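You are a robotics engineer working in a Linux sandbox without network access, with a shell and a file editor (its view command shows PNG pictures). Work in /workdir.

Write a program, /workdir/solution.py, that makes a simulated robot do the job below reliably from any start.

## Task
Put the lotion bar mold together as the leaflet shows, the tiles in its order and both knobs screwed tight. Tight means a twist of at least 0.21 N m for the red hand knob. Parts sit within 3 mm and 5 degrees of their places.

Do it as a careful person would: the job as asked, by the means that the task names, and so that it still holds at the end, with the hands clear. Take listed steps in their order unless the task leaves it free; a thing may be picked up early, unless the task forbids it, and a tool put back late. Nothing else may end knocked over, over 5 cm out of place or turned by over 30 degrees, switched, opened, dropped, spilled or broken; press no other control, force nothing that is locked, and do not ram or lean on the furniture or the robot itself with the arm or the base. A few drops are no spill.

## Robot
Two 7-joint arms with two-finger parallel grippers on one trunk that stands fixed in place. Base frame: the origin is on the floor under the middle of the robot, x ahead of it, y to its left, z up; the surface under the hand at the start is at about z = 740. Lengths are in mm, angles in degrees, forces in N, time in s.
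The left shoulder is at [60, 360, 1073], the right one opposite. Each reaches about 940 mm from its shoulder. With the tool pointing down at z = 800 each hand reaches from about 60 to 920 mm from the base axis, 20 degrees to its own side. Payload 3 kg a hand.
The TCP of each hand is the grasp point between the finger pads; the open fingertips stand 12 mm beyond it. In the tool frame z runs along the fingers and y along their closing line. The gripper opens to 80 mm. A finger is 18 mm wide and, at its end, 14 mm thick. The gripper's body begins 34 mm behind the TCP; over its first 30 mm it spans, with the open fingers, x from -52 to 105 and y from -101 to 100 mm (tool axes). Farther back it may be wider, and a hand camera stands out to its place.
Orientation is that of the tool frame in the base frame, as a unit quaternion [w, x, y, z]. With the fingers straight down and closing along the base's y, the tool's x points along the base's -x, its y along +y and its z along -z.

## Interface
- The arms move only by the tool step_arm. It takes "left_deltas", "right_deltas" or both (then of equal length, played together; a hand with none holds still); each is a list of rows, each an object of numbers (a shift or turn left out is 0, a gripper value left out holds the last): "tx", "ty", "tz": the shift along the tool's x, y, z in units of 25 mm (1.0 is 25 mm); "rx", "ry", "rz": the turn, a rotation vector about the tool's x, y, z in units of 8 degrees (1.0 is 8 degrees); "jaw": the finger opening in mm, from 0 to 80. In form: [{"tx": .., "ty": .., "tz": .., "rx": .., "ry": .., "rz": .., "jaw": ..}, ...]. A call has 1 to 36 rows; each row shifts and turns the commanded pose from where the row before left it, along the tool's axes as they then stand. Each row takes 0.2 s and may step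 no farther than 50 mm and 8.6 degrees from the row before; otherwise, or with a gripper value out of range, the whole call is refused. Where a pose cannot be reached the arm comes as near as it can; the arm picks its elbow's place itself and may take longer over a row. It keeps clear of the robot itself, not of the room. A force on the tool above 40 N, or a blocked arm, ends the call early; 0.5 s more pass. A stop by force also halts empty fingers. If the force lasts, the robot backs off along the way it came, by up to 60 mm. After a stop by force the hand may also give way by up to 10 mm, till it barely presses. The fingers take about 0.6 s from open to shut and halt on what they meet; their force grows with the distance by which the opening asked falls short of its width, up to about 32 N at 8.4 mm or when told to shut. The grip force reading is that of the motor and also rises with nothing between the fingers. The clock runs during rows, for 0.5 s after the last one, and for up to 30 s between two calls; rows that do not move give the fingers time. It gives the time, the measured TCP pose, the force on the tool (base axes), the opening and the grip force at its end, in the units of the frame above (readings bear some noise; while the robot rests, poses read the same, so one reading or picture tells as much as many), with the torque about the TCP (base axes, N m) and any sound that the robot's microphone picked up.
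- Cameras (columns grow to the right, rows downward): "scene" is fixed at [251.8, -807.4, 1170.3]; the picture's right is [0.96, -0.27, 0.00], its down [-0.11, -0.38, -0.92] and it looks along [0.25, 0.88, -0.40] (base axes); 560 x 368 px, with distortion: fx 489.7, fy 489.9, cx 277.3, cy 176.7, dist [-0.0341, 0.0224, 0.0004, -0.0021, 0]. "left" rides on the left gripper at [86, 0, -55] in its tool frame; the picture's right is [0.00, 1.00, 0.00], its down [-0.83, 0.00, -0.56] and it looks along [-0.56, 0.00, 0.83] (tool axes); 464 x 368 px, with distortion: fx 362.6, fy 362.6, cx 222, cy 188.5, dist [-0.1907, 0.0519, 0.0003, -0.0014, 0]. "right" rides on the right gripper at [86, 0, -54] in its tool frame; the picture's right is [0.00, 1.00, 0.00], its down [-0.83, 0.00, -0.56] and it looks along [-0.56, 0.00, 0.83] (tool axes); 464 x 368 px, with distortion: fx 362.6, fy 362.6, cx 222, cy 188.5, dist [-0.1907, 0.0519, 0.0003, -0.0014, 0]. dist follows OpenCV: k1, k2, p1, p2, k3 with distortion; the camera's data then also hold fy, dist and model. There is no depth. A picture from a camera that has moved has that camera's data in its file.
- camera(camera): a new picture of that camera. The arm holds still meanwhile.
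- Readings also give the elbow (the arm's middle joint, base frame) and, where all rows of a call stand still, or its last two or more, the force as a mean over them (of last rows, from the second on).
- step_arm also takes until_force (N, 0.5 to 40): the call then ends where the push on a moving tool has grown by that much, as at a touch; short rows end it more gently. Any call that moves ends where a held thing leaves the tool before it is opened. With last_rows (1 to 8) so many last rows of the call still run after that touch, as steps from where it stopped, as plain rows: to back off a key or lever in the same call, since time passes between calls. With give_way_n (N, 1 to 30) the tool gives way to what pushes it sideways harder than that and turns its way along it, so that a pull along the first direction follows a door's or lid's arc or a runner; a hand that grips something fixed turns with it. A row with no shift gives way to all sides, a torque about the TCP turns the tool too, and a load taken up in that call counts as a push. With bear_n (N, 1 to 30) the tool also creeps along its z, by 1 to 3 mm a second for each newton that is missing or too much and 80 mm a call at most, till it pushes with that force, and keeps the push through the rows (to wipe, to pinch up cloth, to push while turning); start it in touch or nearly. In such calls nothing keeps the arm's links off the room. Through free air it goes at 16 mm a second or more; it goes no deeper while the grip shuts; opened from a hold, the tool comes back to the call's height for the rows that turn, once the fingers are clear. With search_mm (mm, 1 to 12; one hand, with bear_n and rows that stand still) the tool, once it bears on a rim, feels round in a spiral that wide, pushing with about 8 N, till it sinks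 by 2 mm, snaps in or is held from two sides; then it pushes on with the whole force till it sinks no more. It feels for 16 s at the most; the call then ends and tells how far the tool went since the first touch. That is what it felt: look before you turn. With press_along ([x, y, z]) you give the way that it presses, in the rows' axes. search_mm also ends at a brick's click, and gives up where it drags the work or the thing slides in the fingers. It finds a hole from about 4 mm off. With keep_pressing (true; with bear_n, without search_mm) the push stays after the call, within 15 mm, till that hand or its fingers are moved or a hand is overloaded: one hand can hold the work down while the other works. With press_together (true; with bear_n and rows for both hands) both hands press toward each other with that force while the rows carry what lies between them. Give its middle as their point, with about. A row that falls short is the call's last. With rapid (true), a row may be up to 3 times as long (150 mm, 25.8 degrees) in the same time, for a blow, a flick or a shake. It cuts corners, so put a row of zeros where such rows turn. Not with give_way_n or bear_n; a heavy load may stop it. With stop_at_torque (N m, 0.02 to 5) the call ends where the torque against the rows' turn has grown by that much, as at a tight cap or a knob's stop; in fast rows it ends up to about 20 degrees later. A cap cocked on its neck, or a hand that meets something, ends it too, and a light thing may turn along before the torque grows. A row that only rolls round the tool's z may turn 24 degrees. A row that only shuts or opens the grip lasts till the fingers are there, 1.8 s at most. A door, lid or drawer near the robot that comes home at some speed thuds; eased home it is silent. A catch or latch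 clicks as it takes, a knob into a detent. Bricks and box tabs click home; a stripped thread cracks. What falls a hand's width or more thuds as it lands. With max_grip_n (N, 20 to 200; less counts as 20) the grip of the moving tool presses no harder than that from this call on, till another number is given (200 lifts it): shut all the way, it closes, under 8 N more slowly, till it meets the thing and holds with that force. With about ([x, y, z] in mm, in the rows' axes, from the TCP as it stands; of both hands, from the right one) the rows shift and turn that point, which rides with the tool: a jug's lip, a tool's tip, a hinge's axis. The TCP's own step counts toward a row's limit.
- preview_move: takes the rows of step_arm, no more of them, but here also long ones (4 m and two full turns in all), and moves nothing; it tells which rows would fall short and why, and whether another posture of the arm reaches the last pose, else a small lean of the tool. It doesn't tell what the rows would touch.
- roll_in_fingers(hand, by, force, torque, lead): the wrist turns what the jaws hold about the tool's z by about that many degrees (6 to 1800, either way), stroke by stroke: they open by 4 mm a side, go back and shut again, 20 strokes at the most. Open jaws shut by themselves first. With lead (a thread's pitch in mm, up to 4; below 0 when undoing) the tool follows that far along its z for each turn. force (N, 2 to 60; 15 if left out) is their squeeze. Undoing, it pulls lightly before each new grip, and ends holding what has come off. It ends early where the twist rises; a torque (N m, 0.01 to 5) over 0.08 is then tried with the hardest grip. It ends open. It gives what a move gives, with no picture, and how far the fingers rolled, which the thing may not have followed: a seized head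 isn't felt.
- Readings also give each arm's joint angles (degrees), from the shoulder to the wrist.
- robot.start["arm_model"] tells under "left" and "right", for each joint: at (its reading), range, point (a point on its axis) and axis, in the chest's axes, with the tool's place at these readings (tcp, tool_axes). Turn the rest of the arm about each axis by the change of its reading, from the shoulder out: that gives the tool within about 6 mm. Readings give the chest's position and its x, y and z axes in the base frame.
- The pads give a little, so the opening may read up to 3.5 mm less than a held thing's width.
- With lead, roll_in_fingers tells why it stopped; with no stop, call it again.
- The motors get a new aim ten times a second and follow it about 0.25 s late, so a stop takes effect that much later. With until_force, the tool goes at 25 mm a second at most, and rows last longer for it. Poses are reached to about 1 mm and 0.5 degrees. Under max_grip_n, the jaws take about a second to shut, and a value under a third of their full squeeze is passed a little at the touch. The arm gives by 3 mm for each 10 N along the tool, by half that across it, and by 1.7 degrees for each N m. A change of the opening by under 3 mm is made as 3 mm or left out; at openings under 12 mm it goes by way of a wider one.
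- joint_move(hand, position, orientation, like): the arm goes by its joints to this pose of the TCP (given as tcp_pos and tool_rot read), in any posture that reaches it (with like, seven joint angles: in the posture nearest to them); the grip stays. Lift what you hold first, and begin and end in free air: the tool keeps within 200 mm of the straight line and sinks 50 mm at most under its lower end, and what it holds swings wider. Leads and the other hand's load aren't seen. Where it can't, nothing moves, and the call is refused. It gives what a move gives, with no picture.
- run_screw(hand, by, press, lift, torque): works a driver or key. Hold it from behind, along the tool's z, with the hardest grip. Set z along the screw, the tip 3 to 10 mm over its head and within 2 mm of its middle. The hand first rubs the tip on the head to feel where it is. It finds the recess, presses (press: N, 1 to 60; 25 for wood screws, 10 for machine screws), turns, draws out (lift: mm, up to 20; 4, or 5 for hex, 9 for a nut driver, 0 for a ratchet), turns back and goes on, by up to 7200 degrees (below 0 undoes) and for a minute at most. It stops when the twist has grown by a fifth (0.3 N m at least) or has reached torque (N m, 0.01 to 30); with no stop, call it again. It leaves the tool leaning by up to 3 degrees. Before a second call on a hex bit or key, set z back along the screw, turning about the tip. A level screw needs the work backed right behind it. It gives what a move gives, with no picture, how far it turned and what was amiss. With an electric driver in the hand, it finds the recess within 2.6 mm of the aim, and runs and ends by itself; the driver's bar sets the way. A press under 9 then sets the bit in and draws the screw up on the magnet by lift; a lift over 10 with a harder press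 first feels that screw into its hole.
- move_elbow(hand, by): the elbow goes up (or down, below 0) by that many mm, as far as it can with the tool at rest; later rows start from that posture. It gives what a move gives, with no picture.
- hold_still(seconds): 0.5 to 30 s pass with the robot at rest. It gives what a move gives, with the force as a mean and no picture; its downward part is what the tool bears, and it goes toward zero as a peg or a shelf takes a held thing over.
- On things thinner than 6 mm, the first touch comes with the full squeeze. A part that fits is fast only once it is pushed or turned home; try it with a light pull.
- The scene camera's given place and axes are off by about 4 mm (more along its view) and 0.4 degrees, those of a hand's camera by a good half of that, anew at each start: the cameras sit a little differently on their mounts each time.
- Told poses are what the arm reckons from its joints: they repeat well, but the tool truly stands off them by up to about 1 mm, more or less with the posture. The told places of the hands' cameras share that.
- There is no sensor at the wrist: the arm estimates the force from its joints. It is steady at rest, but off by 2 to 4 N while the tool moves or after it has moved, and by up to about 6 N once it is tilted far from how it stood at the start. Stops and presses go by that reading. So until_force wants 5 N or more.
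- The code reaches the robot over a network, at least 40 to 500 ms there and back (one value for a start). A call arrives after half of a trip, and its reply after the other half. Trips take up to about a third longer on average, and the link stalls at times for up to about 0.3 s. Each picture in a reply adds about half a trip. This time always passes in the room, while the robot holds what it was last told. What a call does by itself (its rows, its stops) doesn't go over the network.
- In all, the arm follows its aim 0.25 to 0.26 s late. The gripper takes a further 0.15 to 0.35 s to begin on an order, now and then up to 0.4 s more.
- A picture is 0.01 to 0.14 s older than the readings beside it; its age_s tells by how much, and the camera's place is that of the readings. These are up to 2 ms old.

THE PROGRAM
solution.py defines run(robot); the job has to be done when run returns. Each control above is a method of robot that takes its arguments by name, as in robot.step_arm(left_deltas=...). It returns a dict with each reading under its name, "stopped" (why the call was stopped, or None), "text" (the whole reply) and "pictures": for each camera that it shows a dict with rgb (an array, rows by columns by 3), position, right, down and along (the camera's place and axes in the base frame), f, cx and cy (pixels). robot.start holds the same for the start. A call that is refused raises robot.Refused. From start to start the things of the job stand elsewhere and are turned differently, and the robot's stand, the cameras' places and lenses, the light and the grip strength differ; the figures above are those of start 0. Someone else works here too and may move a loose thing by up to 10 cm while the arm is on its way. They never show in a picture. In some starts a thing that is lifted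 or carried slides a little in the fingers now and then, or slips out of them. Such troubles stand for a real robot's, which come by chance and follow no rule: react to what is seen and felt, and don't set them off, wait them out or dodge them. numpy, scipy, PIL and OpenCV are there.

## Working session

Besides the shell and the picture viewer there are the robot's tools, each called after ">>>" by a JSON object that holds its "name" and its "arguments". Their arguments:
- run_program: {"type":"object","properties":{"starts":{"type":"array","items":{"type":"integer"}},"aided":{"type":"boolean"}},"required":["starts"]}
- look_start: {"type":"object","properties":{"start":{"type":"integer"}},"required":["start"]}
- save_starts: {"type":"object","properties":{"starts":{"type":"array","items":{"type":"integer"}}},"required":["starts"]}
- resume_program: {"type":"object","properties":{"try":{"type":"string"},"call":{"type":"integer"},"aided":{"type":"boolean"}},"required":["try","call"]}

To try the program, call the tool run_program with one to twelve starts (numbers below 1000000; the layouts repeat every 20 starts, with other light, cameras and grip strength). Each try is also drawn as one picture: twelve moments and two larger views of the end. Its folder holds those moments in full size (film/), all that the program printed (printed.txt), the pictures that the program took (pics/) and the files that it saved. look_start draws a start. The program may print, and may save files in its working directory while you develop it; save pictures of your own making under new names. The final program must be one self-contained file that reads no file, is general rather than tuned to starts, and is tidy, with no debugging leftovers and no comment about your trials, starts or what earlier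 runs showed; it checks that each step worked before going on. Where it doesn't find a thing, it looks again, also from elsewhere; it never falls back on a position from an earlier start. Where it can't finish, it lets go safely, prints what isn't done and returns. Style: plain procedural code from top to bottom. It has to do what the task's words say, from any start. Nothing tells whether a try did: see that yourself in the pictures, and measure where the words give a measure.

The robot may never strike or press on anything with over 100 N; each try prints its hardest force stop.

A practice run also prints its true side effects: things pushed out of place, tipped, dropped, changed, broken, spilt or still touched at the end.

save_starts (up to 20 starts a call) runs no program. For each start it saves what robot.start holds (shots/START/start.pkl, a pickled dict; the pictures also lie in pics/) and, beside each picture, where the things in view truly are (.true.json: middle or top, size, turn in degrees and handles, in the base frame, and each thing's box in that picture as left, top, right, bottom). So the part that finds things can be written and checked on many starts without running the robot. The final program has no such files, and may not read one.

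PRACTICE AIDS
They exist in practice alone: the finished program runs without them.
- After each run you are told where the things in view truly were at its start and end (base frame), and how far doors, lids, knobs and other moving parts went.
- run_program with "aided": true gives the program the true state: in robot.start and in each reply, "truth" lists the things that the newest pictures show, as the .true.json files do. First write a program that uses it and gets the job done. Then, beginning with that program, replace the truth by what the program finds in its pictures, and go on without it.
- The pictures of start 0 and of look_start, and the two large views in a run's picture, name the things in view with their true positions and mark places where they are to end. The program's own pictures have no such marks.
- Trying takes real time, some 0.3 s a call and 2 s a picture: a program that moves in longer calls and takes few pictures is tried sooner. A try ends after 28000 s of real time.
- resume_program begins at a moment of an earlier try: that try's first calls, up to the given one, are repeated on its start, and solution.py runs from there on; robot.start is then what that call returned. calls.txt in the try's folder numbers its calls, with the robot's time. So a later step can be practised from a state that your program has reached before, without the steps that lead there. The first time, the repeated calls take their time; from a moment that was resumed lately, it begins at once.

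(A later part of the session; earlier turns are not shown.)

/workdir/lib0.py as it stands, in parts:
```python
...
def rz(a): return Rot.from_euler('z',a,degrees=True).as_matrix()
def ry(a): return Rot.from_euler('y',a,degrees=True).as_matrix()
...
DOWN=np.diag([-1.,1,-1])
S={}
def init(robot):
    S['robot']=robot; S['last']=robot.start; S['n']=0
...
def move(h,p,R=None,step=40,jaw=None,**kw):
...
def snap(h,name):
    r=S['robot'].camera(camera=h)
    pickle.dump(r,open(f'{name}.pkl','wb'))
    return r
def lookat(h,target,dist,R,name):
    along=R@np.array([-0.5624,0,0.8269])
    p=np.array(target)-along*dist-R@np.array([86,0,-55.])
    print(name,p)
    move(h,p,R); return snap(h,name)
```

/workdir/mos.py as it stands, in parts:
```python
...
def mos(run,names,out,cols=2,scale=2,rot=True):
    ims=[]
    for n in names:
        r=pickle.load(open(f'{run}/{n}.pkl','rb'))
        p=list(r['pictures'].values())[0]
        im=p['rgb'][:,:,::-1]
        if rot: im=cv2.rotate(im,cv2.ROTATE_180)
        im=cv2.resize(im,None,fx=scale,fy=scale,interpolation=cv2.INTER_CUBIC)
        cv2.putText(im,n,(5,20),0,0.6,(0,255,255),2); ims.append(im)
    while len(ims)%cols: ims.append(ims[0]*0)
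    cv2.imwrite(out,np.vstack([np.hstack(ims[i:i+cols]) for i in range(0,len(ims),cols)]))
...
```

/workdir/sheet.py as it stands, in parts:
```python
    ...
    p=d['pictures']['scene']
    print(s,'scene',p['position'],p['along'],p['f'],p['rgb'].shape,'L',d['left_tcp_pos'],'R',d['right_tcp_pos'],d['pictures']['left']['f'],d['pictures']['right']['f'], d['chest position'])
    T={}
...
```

View /workdir/tmp/a.png

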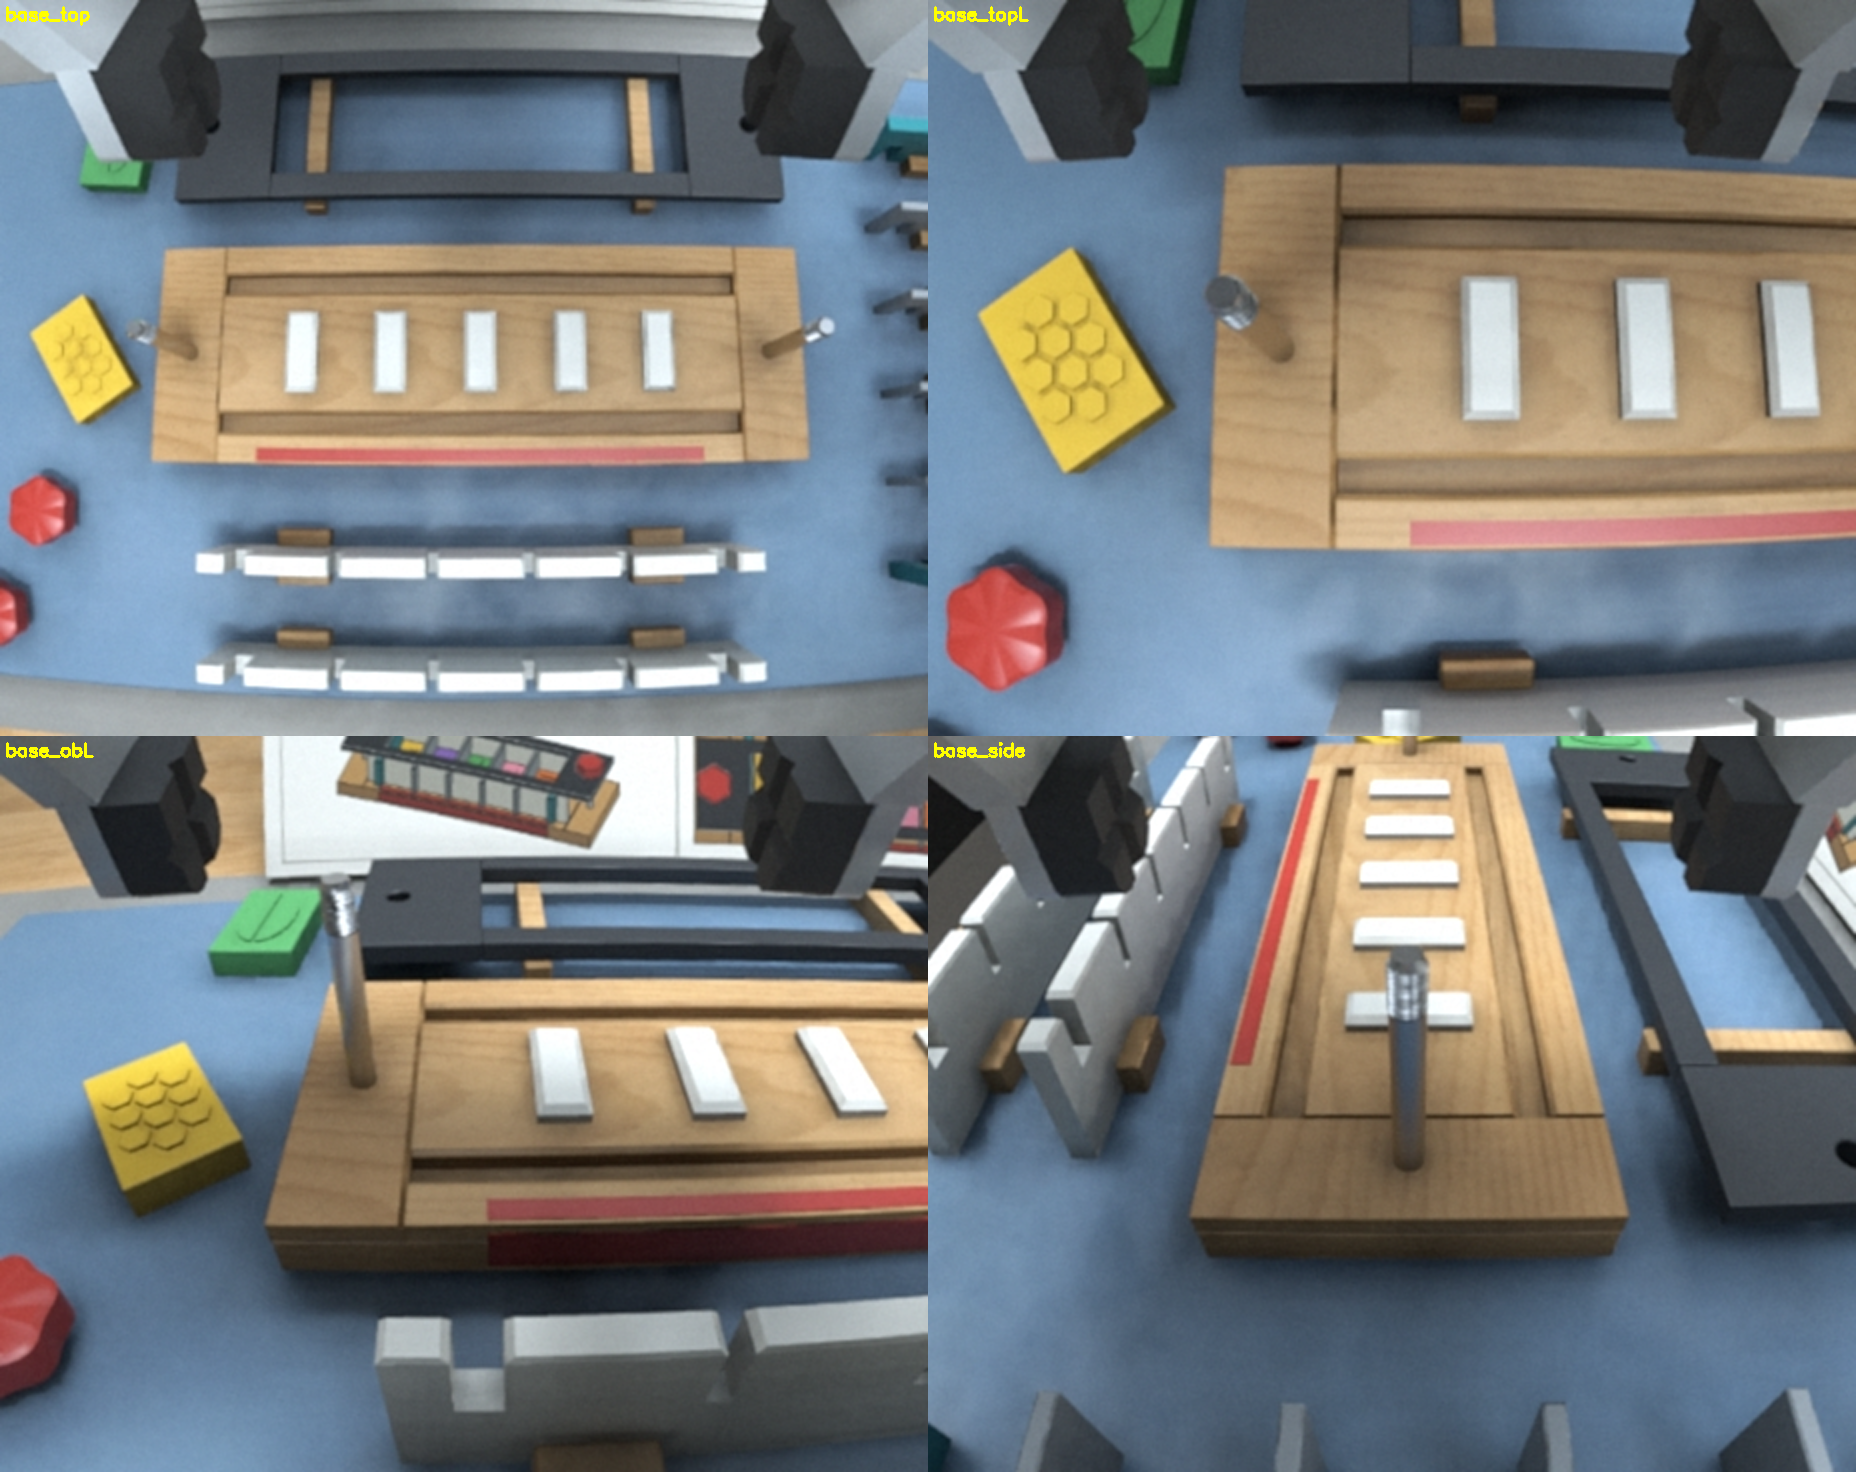

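View /workdir/tmp/b.png

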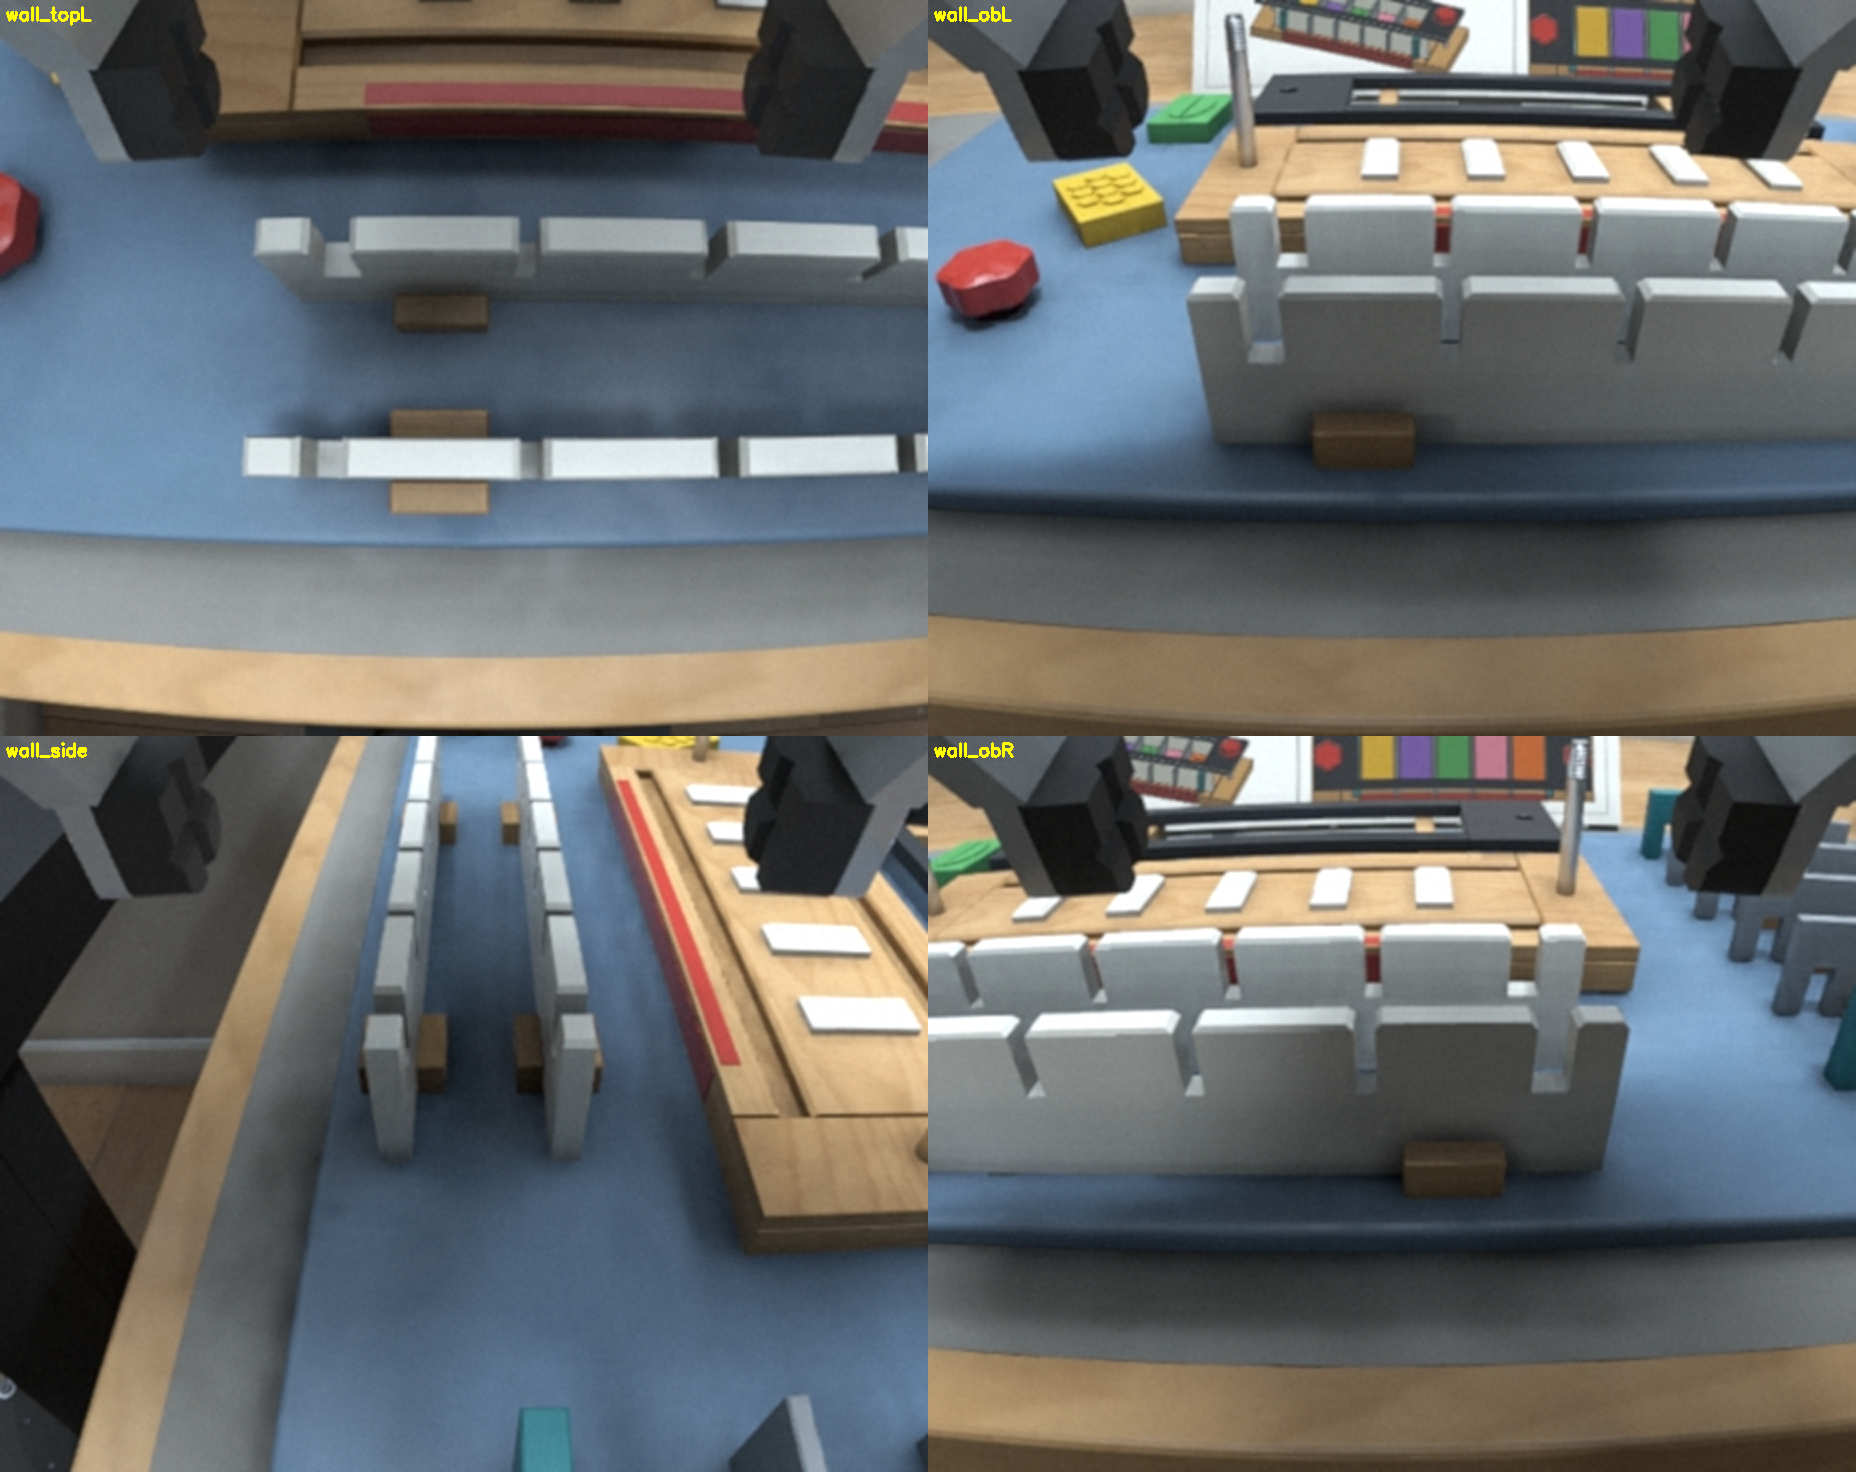

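View /workdir/tmp/c.png

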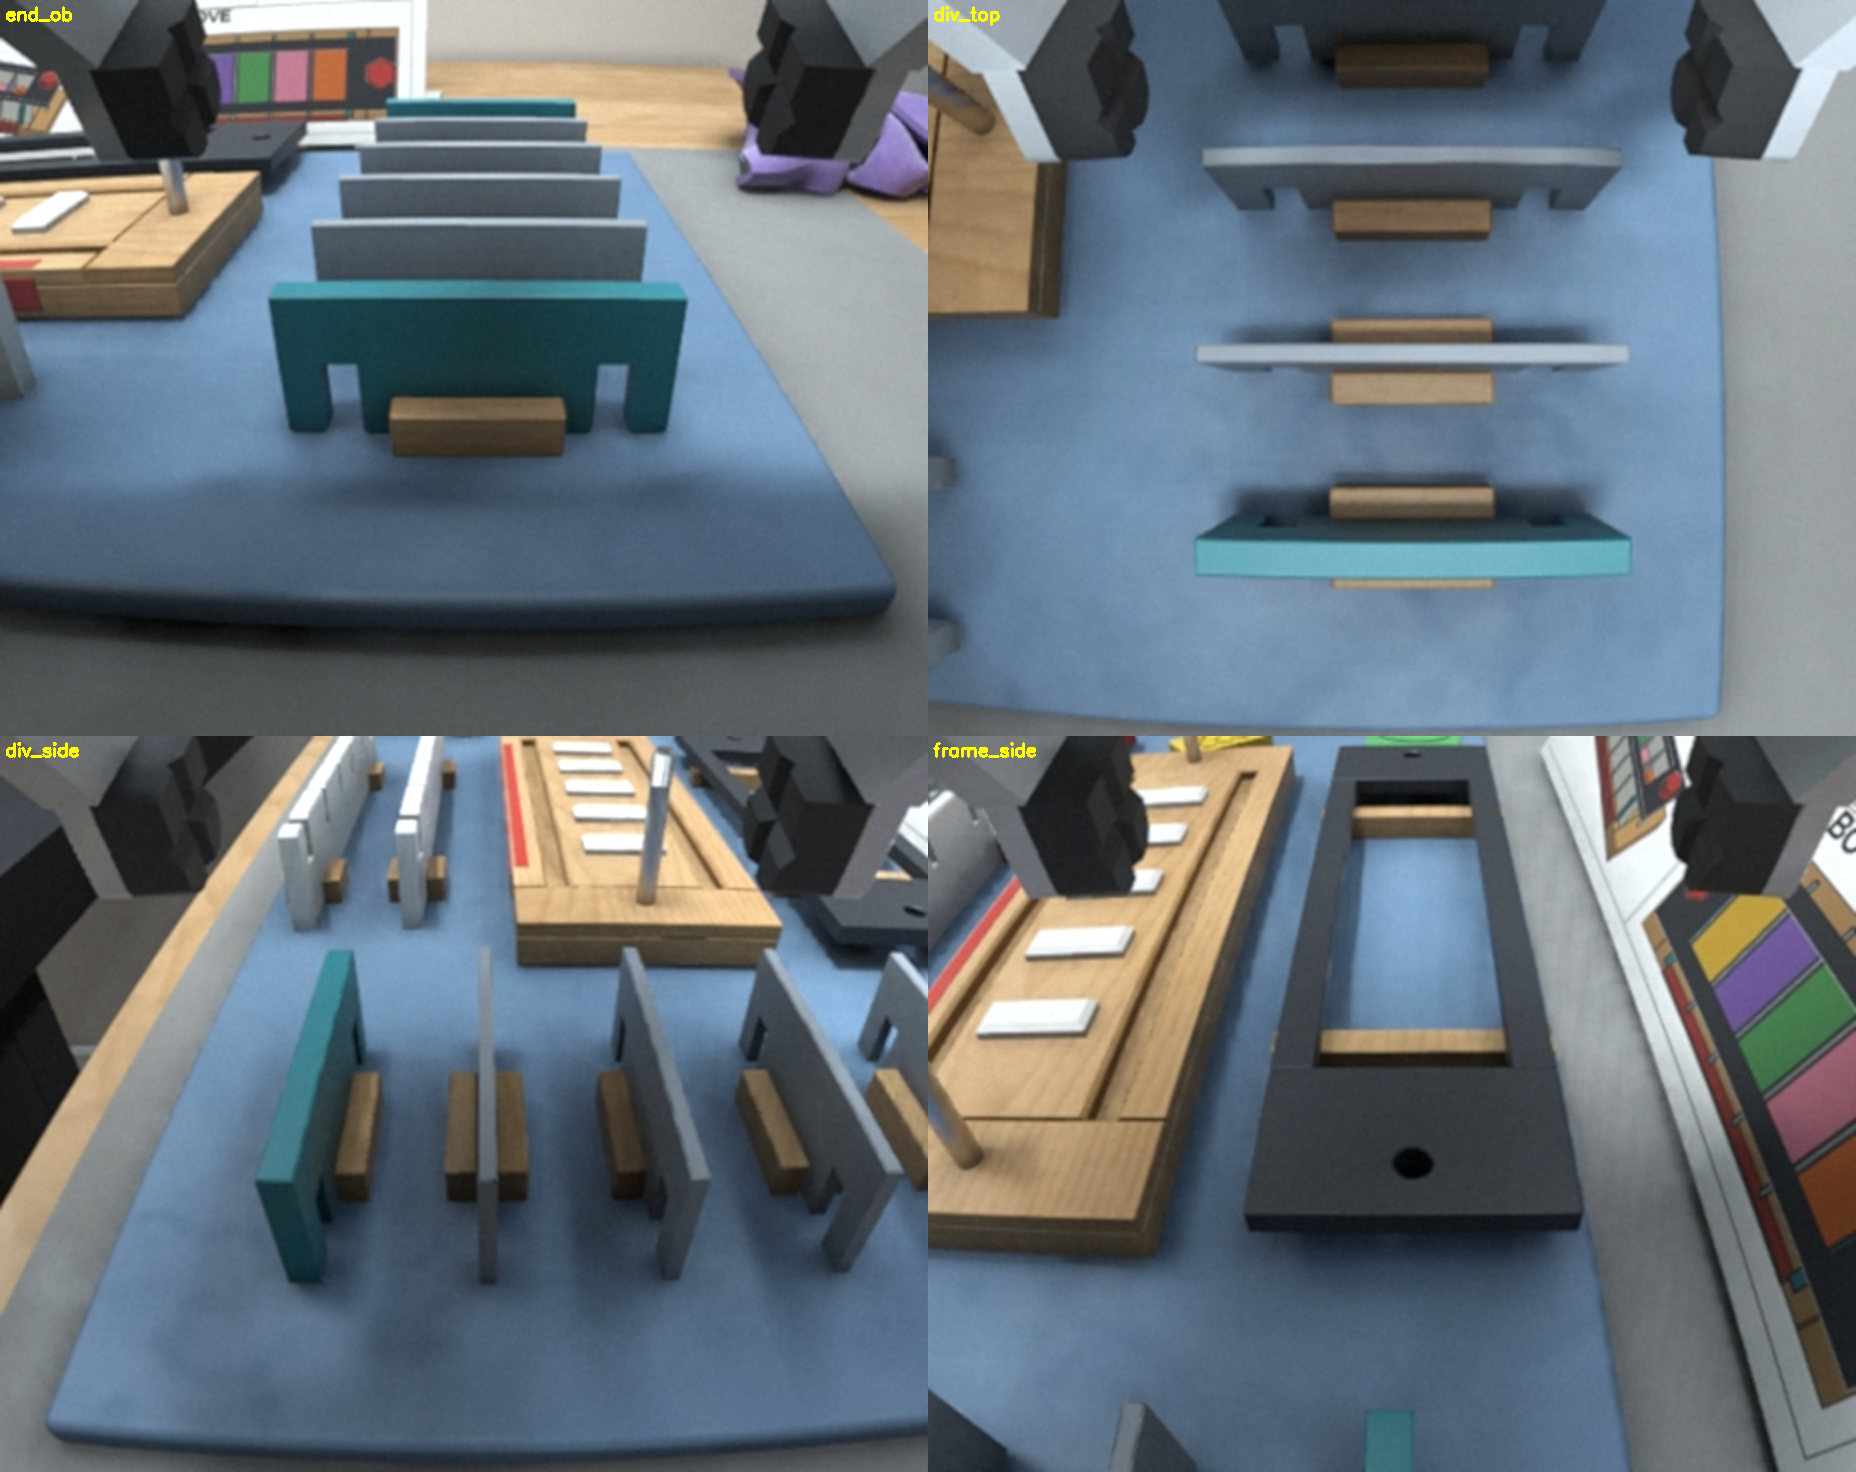

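View /workdir/tmp/d.png

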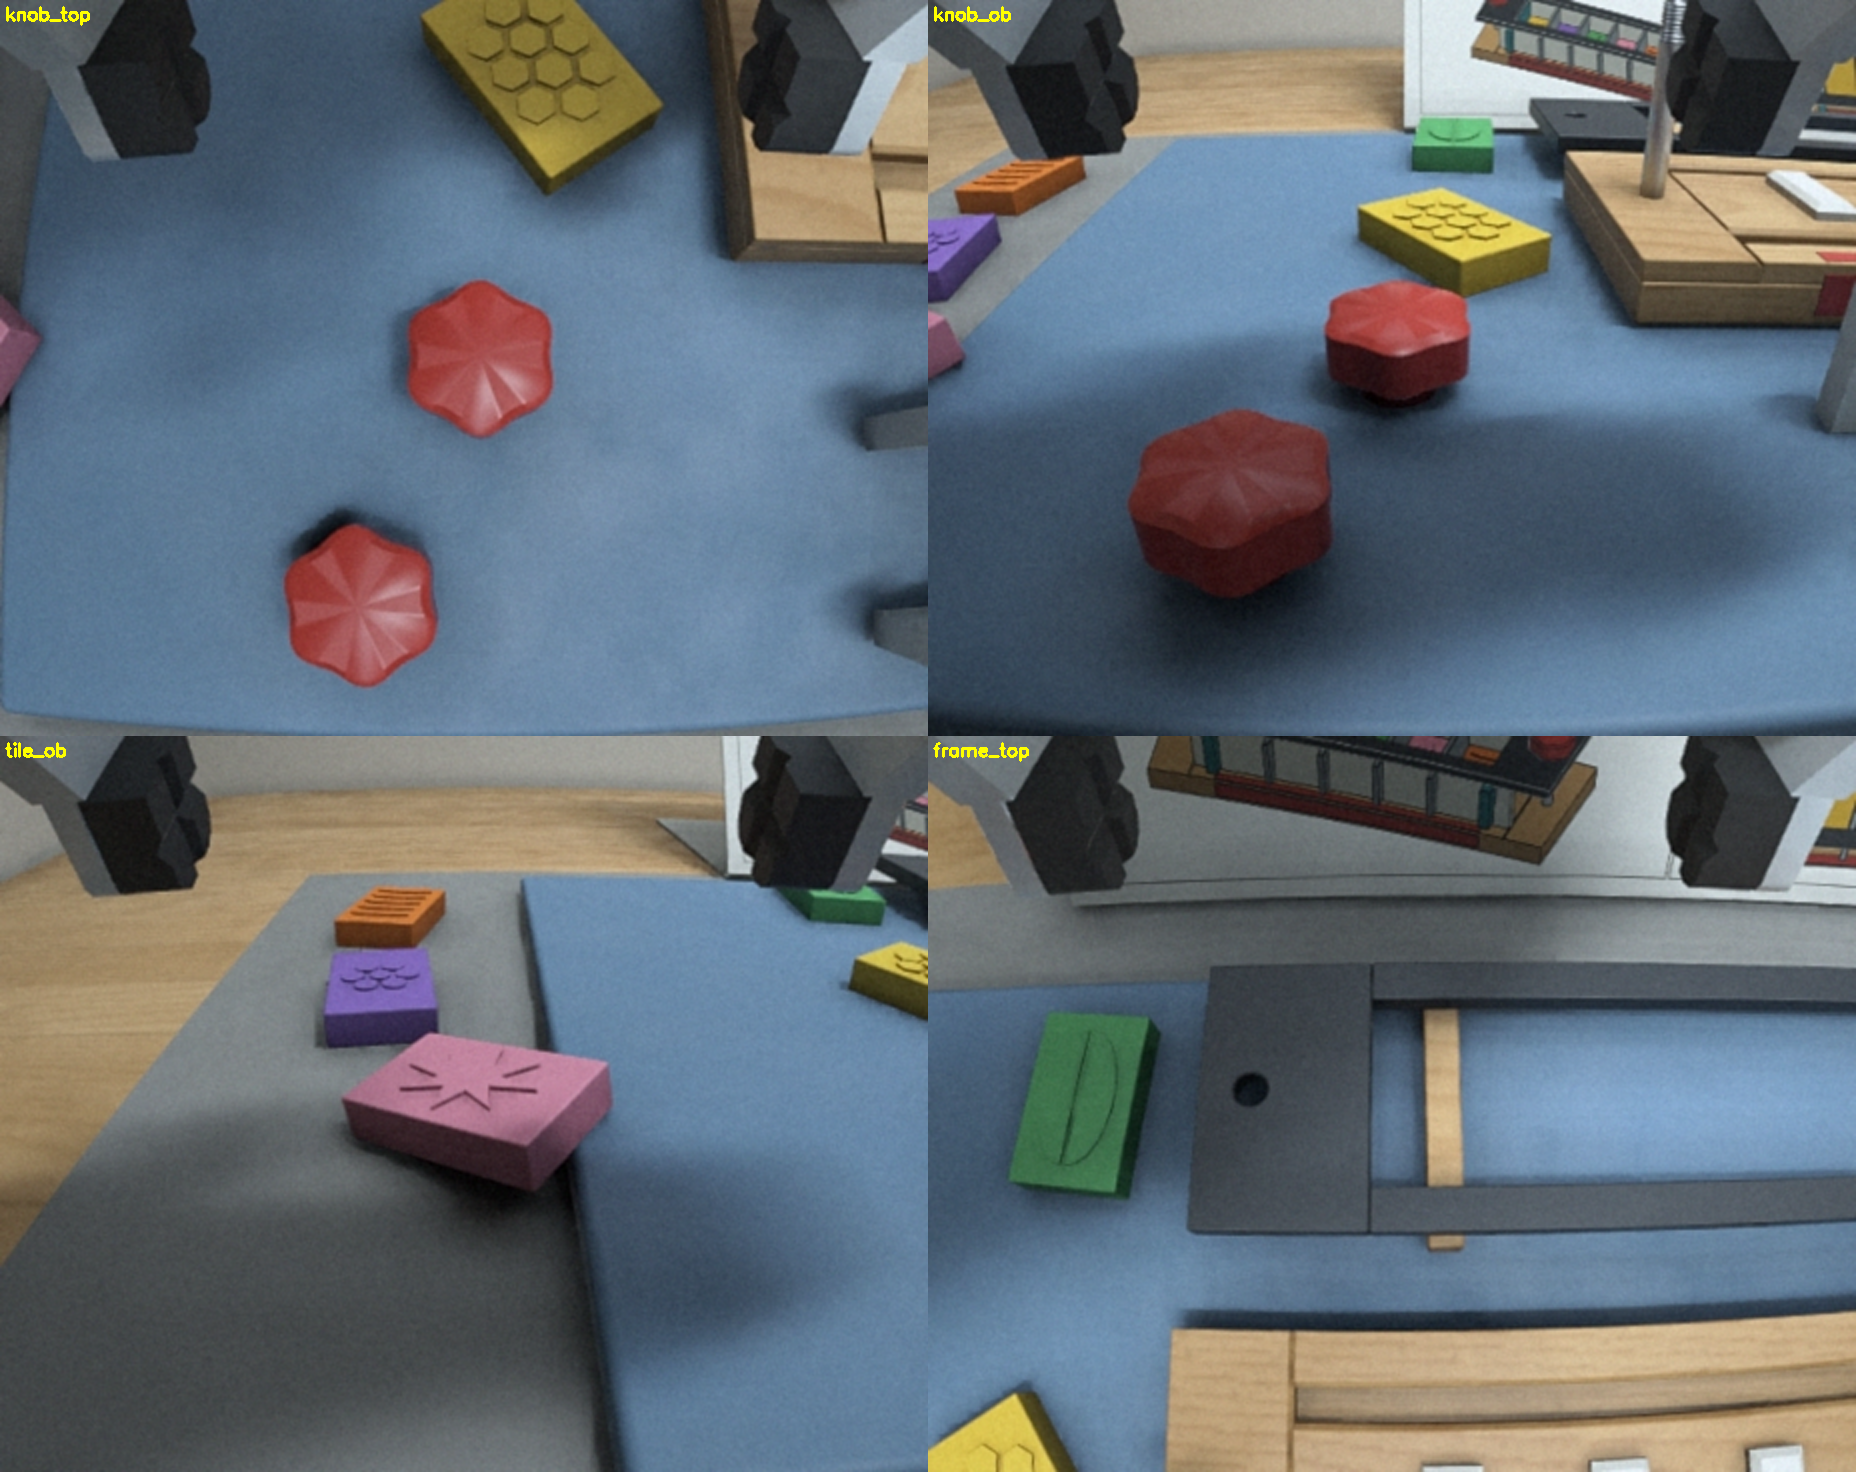

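```bash
cd /workdir; cat > geo.py <<'E'
import numpy as np, cv2, pickle
def load(run,n):
    r=pickle.load(open(f'{run}/{n}.pkl','rb')); return list(r['pictures'].values())[0]
def proj(p,X):
    R=np.array([p['right'],p['down'],p['along']]); c=(np.asarray(X,float)-p['position'])@R.T
    x=c[...,0]/c[...,2];y=c[...,1]/c[...,2];k1,k2,p1,p2,k3=p['dist'];r2=x*x+y*y
    s=1+k1*r2+k2*r2*r2
    return np.stack([p['f']*(x*s+2*p1*x*y+p2*(r2+2*x*x))+p['cx'],p['fy']*(y*s+p1*(r2+2*y*y)+2*p2*x*y)+p['cy']],-1)
def ortho(p,o,a,b,ra,rb,res=0.125,grid=10):
    A=np.arange(ra[0],ra[1],res);B=np.arange(rb[1],rb[0],-res)
    X=np.array(o,float)+A[None,:,None]*np.array(a)+B[:,None,None]*np.array(b)
    uv=proj(p,X).astype(np.float32)
    im=cv2.remap(p['rgb'],uv[...,0],uv[...,1],cv2.INTER_CUBIC)[:,:,::-1].copy()
    for g in range(int(np.ceil(ra[0]/2))*2,int(ra[1]),2):
        x=int(round((g-ra[0])/res)); L=14 if g%grid==0 else 6
        cv2.line(im,(x,0),(x,L),(0,255,255),1)
        if g%grid==0:
            cv2.putText(im,str(g),(x+2,24),0,0.4,(0,255,255),1); im[::6,x]=(0,255,255)
    for g in range(int(np.ceil(rb[0]/2))*2,int(rb[1]),2):
        y=int(round((rb[1]-g)/res)); L=14 if g%grid==0 else 6
        if y>=im.shape[0]: continue
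        cv2.line(im,(0,y),(L,y),(0,255,255),1)
        if g%grid==0:
            cv2.putText(im,str(g),(16,y-2),0,0.4,(0,255,255),1); im[y,::6]=(0,255,255)
    return im
E
python3 -c "
from geo import *
R='runs/004_start0'
a=ortho(load(R,'base_topL'),[511,-60,768],[0,-1,0],[1,0,0],(-160,0),(-55,55))
b=ortho(load(R,'wall_obL'),[369,-60,750],[0,-1,0],[0,0,1],(-160,0),(-5,55))
cv2.imwrite('tmp/a.png',np.vstack([a,b]))
a=ortho(load(R,'end_ob'),[402,-305,750],[0,-1,0],[0,0,1],(-60,60),(-5,45))
b=ortho(load(R,'frame_top'),[625,-60,770],[0,-1,0],[1,0,0],(-160,-40),(-45,45))
cv2.imwrite('tmp/b.png',np.vstack([a,b]))
"
```

```text
(no output)
```

View /workdir/tmp/a.png

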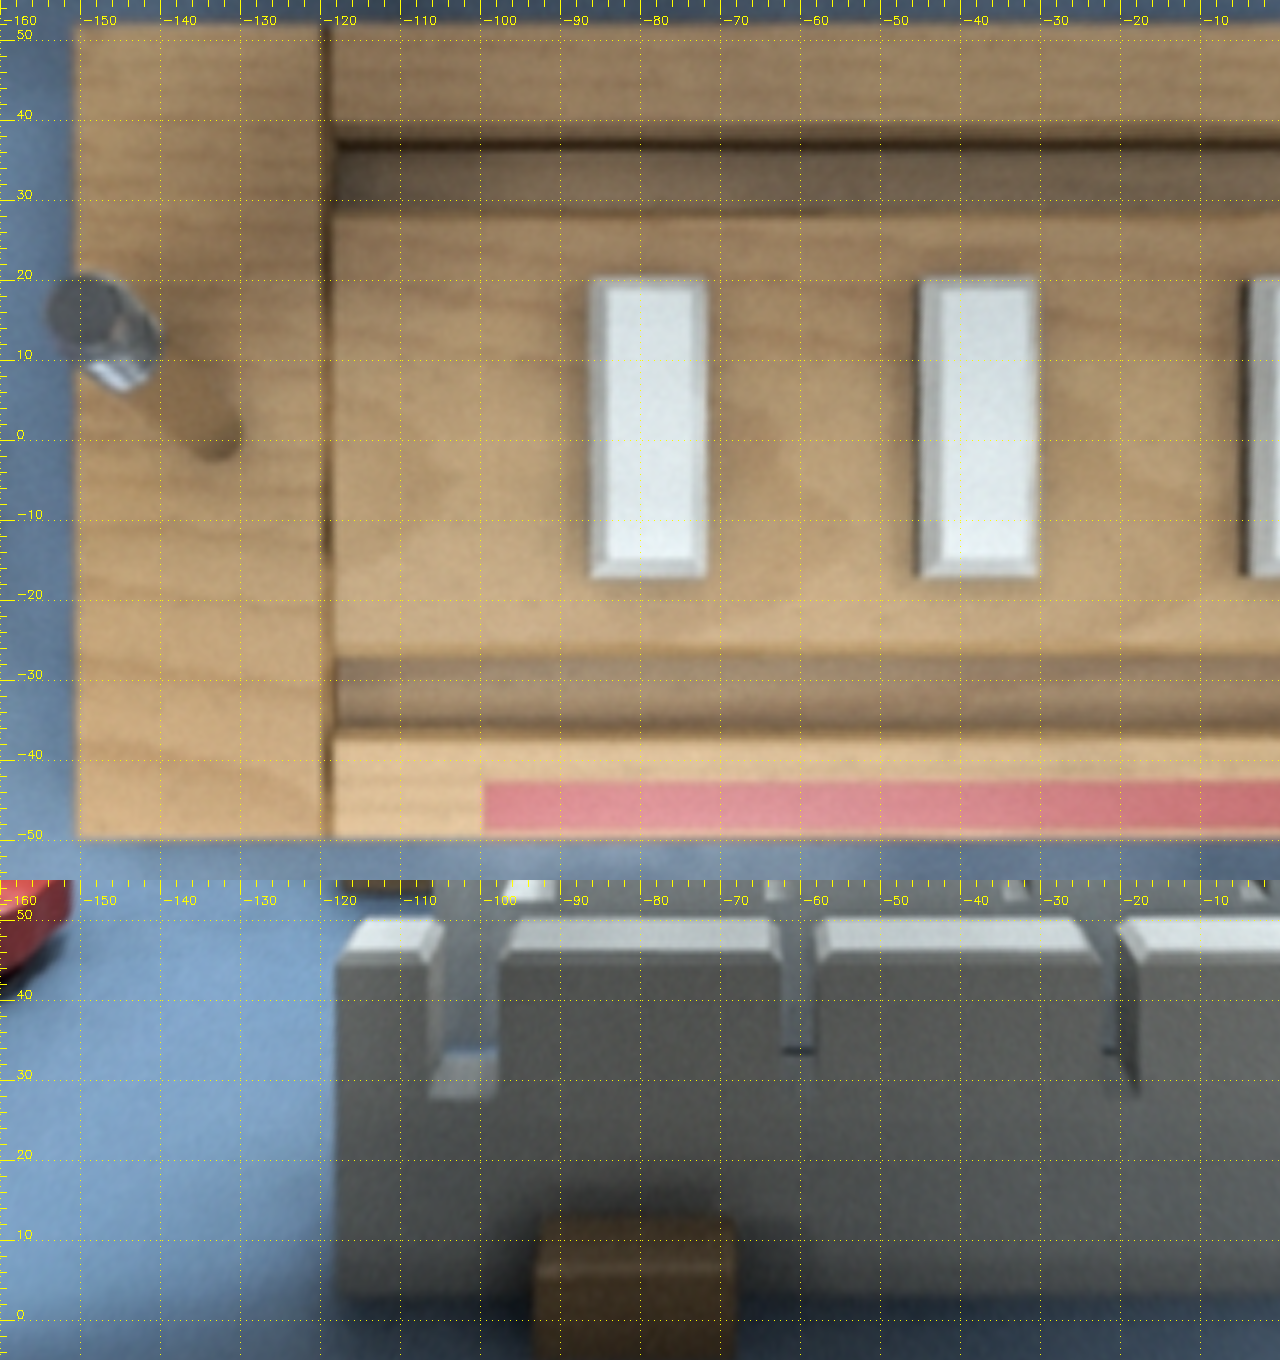

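View /workdir/tmp/b.png

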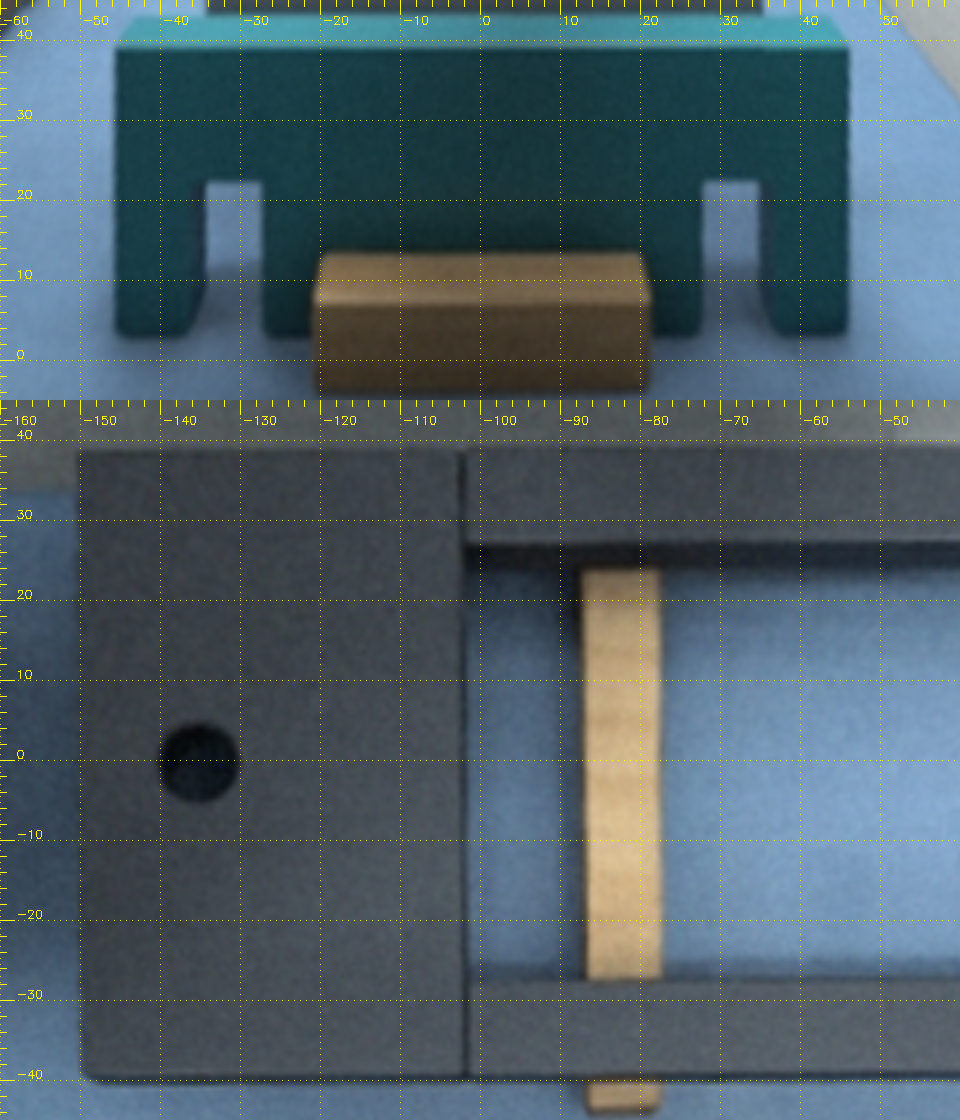

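```bash
cd /workdir; cat lib0.py > solution.py; cat >> solution.py <<'E'
def run(robot):
    init(robot)
    h='left'
    def show(tag,r):
        S['last']=r
        print(tag,r['time_s'],r[h+'_tcp_pos'],r[h+'_tool_rot'],r[h+'_ft_force'],r[h+'_width'],r[h+'_grip_force'],r[h+'_joint angles'],r['stopped'])
    move(h,[500,100,900],DOWN); show('m',S['last'])
    show('hold',robot.hold_still(seconds=0.5)); show('hold',robot.hold_still(seconds=1))
    show('zero',robot.step_arm(left_deltas=[{}]))
    show('zero',robot.step_arm(left_deltas=[{'tx':0}]))
    for i in range(5): show('+y.2',robot.step_arm(left_deltas=[{'ty':0.2/25}]))
    for i in range(5): show('-y.2',robot.step_arm(left_deltas=[{'ty':-0.2/25}]))
    for i in range(3): show('+z1',robot.step_arm(left_deltas=[{'tz':-1/25}]))
    for i in range(2):
        show('+y100',robot.step_arm(left_deltas=[{'ty':1}]*4))
        show('-y100',robot.step_arm(left_deltas=[{'ty':-1}]*4))
    for i in range(2):
        show('+y100s',robot.step_arm(left_deltas=[{'ty':1}]*4+[{}]*3))
        show('-y100s',robot.step_arm(left_deltas=[{'ty':-1}]*4+[{}]*3))
    for i in range(2):
        show('dn',robot.step_arm(left_deltas=[{'tz':.2}]*6))
        show('up',robot.step_arm(left_deltas=[{'tz':-.2}]*6))
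    for i in range(3): show('rz.2',robot.step_arm(left_deltas=[{'rz':0.2/8}]))
    move(h,[500,100,1000],rz(-90)@DOWN); show('m',S['last'])
    print(S['last']['text'])
    r=robot.preview_move(left_deltas=[{'rz':-180/8}]); print(r)
    # look at the left gripper with the right camera
    lookat('right',[500,100,1050],330,rz(90)@ry(-50)@DOWN,'g_back')
    move(h,[500,100,1000],rz(0)@DOWN); snap('right','g_side')
    S['last']=robot.step_arm(left_deltas=[{'jaw':10}]); snap('right','g_side2'); snap('left','j10')
    move(h,[500,100,1000],rz(90)@DOWN); show('m',S['last']); snap('right','g_front')
    print(S['last']['text'])
    for j in (0,20,35,54,80):
        show('jaw',robot.step_arm(left_deltas=[{'jaw':j}])); snap('left',f'j{j}')
E
```

```text
(no output)
```

>>> {"name": "run_program", "arguments": {"starts": [0]}}

```text
start 0: the program ran to its end; ended at 69 s after 54 calls; force stops 0; side effects: none; picture: runs/005_start0/film.png
truly, at the start (base frame, mm): mold base middle [511.0, -60.0, 790.0], turned -90.0 degrees; honeycomb tile middle [510.0, 135.0, 756.0], turned -55.0 degrees; flower tile middle [526.0, 323.0, 746.0], turned 97.0 degrees; leaf tile middle [626.0, 127.0, 756.0], turned -95.0 degrees; star tile middle [447.0, 291.0, 752.0], turned 144.0 degrees; stripe tile middle [614.0, 329.0, 746.0], turned -102.0 degrees; long mold wall middle [373.0, -60.0, 772.0], turned -90.0 degrees; long mold wall middle [419.0, -60.0, 772.0], turned -90.0 degrees; mold end middle [621.0, -305.0, 769.0], turned 0.0 degrees; mold divider middle [578.0, -305.0, 769.0], turned 0.0 degrees; mold divider middle [535.0, -305.0, 769.0], turned 0.0 degrees; mold divider middle [492.0, -305.0, 769.0], turned 0.0 degrees; mold divider middle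 [449.0, -305.0, 769.0], turned 0.0 degrees; mold end middle [406.0, -305.0, 769.0], turned 0.0 degrees; clamp frame middle [625.0, -60.0, 766.0], turned -90.0 degrees; red hand knob middle [436.0, 150.0, 760.0], turned -90.0 degrees
truly, at the end (base frame, mm): mold base middle [511.0, -60.0, 790.0], turned -90.0 degrees; honeycomb tile middle [510.0, 135.0, 756.0], turned -55.0 degrees; flower tile middle [526.0, 323.0, 746.0], turned 97.0 degrees; leaf tile middle [626.0, 127.0, 756.0], turned -95.0 degrees; star tile middle [447.0, 291.0, 752.0], turned 144.0 degrees; stripe tile middle [614.0, 329.0, 746.0], turned -102.0 degrees; long mold wall middle [373.0, -60.0, 772.0], turned -90.0 degrees; long mold wall middle [419.0, -60.0, 772.0], turned -90.0 degrees; mold end middle [621.0, -305.0, 769.0], turned 0.0 degrees; mold divider middle [578.0, -305.0, 769.0], turned 0.0 degrees; mold divider middle [535.0, -305.0, 769.0], turned 0.0 degrees; mold divider middle [492.0, -305.0, 769.0], turned 0.0 degrees; mold divider middle [449.0, -305.0, 769.0], turned 0.0 degrees; mold end middle [406.0, -305.0, 769.0], turned 0.0 degrees; clamp frame middle [625.0, -60.0, 766.0], turned -90.0 degrees; red hand knob middle [436.0, 150.0, 760.0], turned -90.0 degrees
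, -59.9]
left_elbow: [123.9, 320.1, 1391.0]
right_tcp_pos: [459.3, -281.6, 1031.2]
right_tool_rot: [0.0, 0.0, 1.0, 0.0]
right_ft_force: [-1.2, 0.2, 0.2]
right_moment: [0.03, -0.06, -0.06]
right_width: 79.9
right_grip_force: 0.1
right_joint angles: [6.0, -21.8, 5.0, 147.7, 2.3, 54.0, 9.3]
right_elbow: [18.0, -356.9, 1397.2]
left joints allow a turn about the tool's z of: [140.0, -170.0]
chest position: [-0.0, 0.1, 1073.0]
chest axes: [[1.0, 0.0, 0.0], [0.0, 1.0, 0.0], [0.0, 0.0, 1.0]]
{'stopped': None, 'text': 'every row is in reach', 'every row is in reach': '', 'pictures': {}}
g_back [ 500.         -130.91996876 1113.75673786]
right t 49.3 err [-0.7 -0.3  0.6] [-0.09 -0.11  0.04] F [-0.8, 0.4, -0.5] w 79.9 None []
left t 52.7 err [ 0.3  0.3 -0.5] [ 0.11  0.11 -0.11] F [0.8, 0.2, 1.0] w 79.9 None []
left t 60.2 err [ 0.7 -0.4  0.1] [-0.   -0.16  0.49] F [-0.2, -0.1, -0.5] w 9.6 None []
m 60.2 [500.7, 99.6, 1000.1] [-0.001, 0.71, -0.704, 0.001] [-0.2, -0.1, -0.5] 9.6 0.0 [-61.1, -35.5, 85.8, 128.5, 41.1, 61.7, 91.8] None
time_s: 60.2
left_tcp_pos: [500.7, 99.6, 1000.1]
left_tool_rot: [-0.001, 0.71, -0.704, 0.001]
left_ft_force: [-0.2, -0.1, -0.5]
left_moment: [0.0, 0.08, -0.06]
left_width: 9.6
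left_grip_force: 0.0
left_joint angles: [-61.1, -35.5, 85.8, 128.5, 41.1, 61.7, 91.8]
left_elbow: [46.1, 163.9, 1333.9]
right_tcp_pos: [500.2, -130.9, 1114.1]
right_tool_rot: [0.299, -0.64, 0.642, 0.298]
right_ft_force: [1.2, 0.3, 0.1]
right_moment: [0.04, -0.06, 0.15]
right_width: 79.9
right_grip_force: 0.0
right_joint angles: [47.0, -18.1, -30.2, 137.9, 50.6, 53.0, -103.1]
right_elbow: [69.9, -411.0, 1395.9]
left joints allow a turn about the tool's z of: [320.0, -40.0]
chest position: [0.2, 0.1, 1073.0]
chest axes: [[1.0, 0.0, -0.0002], [0.0, 1.0, 0.0], [0.0002, 0.0, 1.0]]
jaw 61.8 [500.5, 99.5, 1000.2] [-0.001, 0.708, -0.706, 0.001] [-0.2, -0.2, -0.3] 0.0 25.0 [-61.1, -35.4, 85.8, 128.5, 41.0, 61.6, 91.6] None
jaw 63.4 [500.5, 99.5, 1000.2] [-0.001, 0.708, -0.706, 0.001] [-0.3, -0.2, -0.4] 20.1 0.0 [-61.1, -35.4, 85.8, 128.5, 41.0, 61.6, 91.6] None
jaw 65.0 [500.5, 99.5, 1000.2] [-0.001, 0.708, -0.706, 0.001] [-0.5, -0.2, -0.4] 35.0 0.0 [-61.1, -35.4, 85.8, 128.5, 41.0, 61.6, 91.6] None
jaw 66.6 [500.5, 99.5, 1000.2] [-0.001, 0.708, -0.706, 0.001] [-0.4, -0.1, -0.4] 54.1 0.0 [-61.1, -35.4, 85.8, 128.5, 41.0, 61.6, 91.6] None
jaw 68.2 [500.5, 99.5, 1000.2] [-0.001, 0.708, -0.706, 0.001] [-0.2, -0.2, -0.3] 79.9 0.0 [-61.1, -35.4, 85.8, 128.5, 41.0, 61.6, 91.6] None
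```

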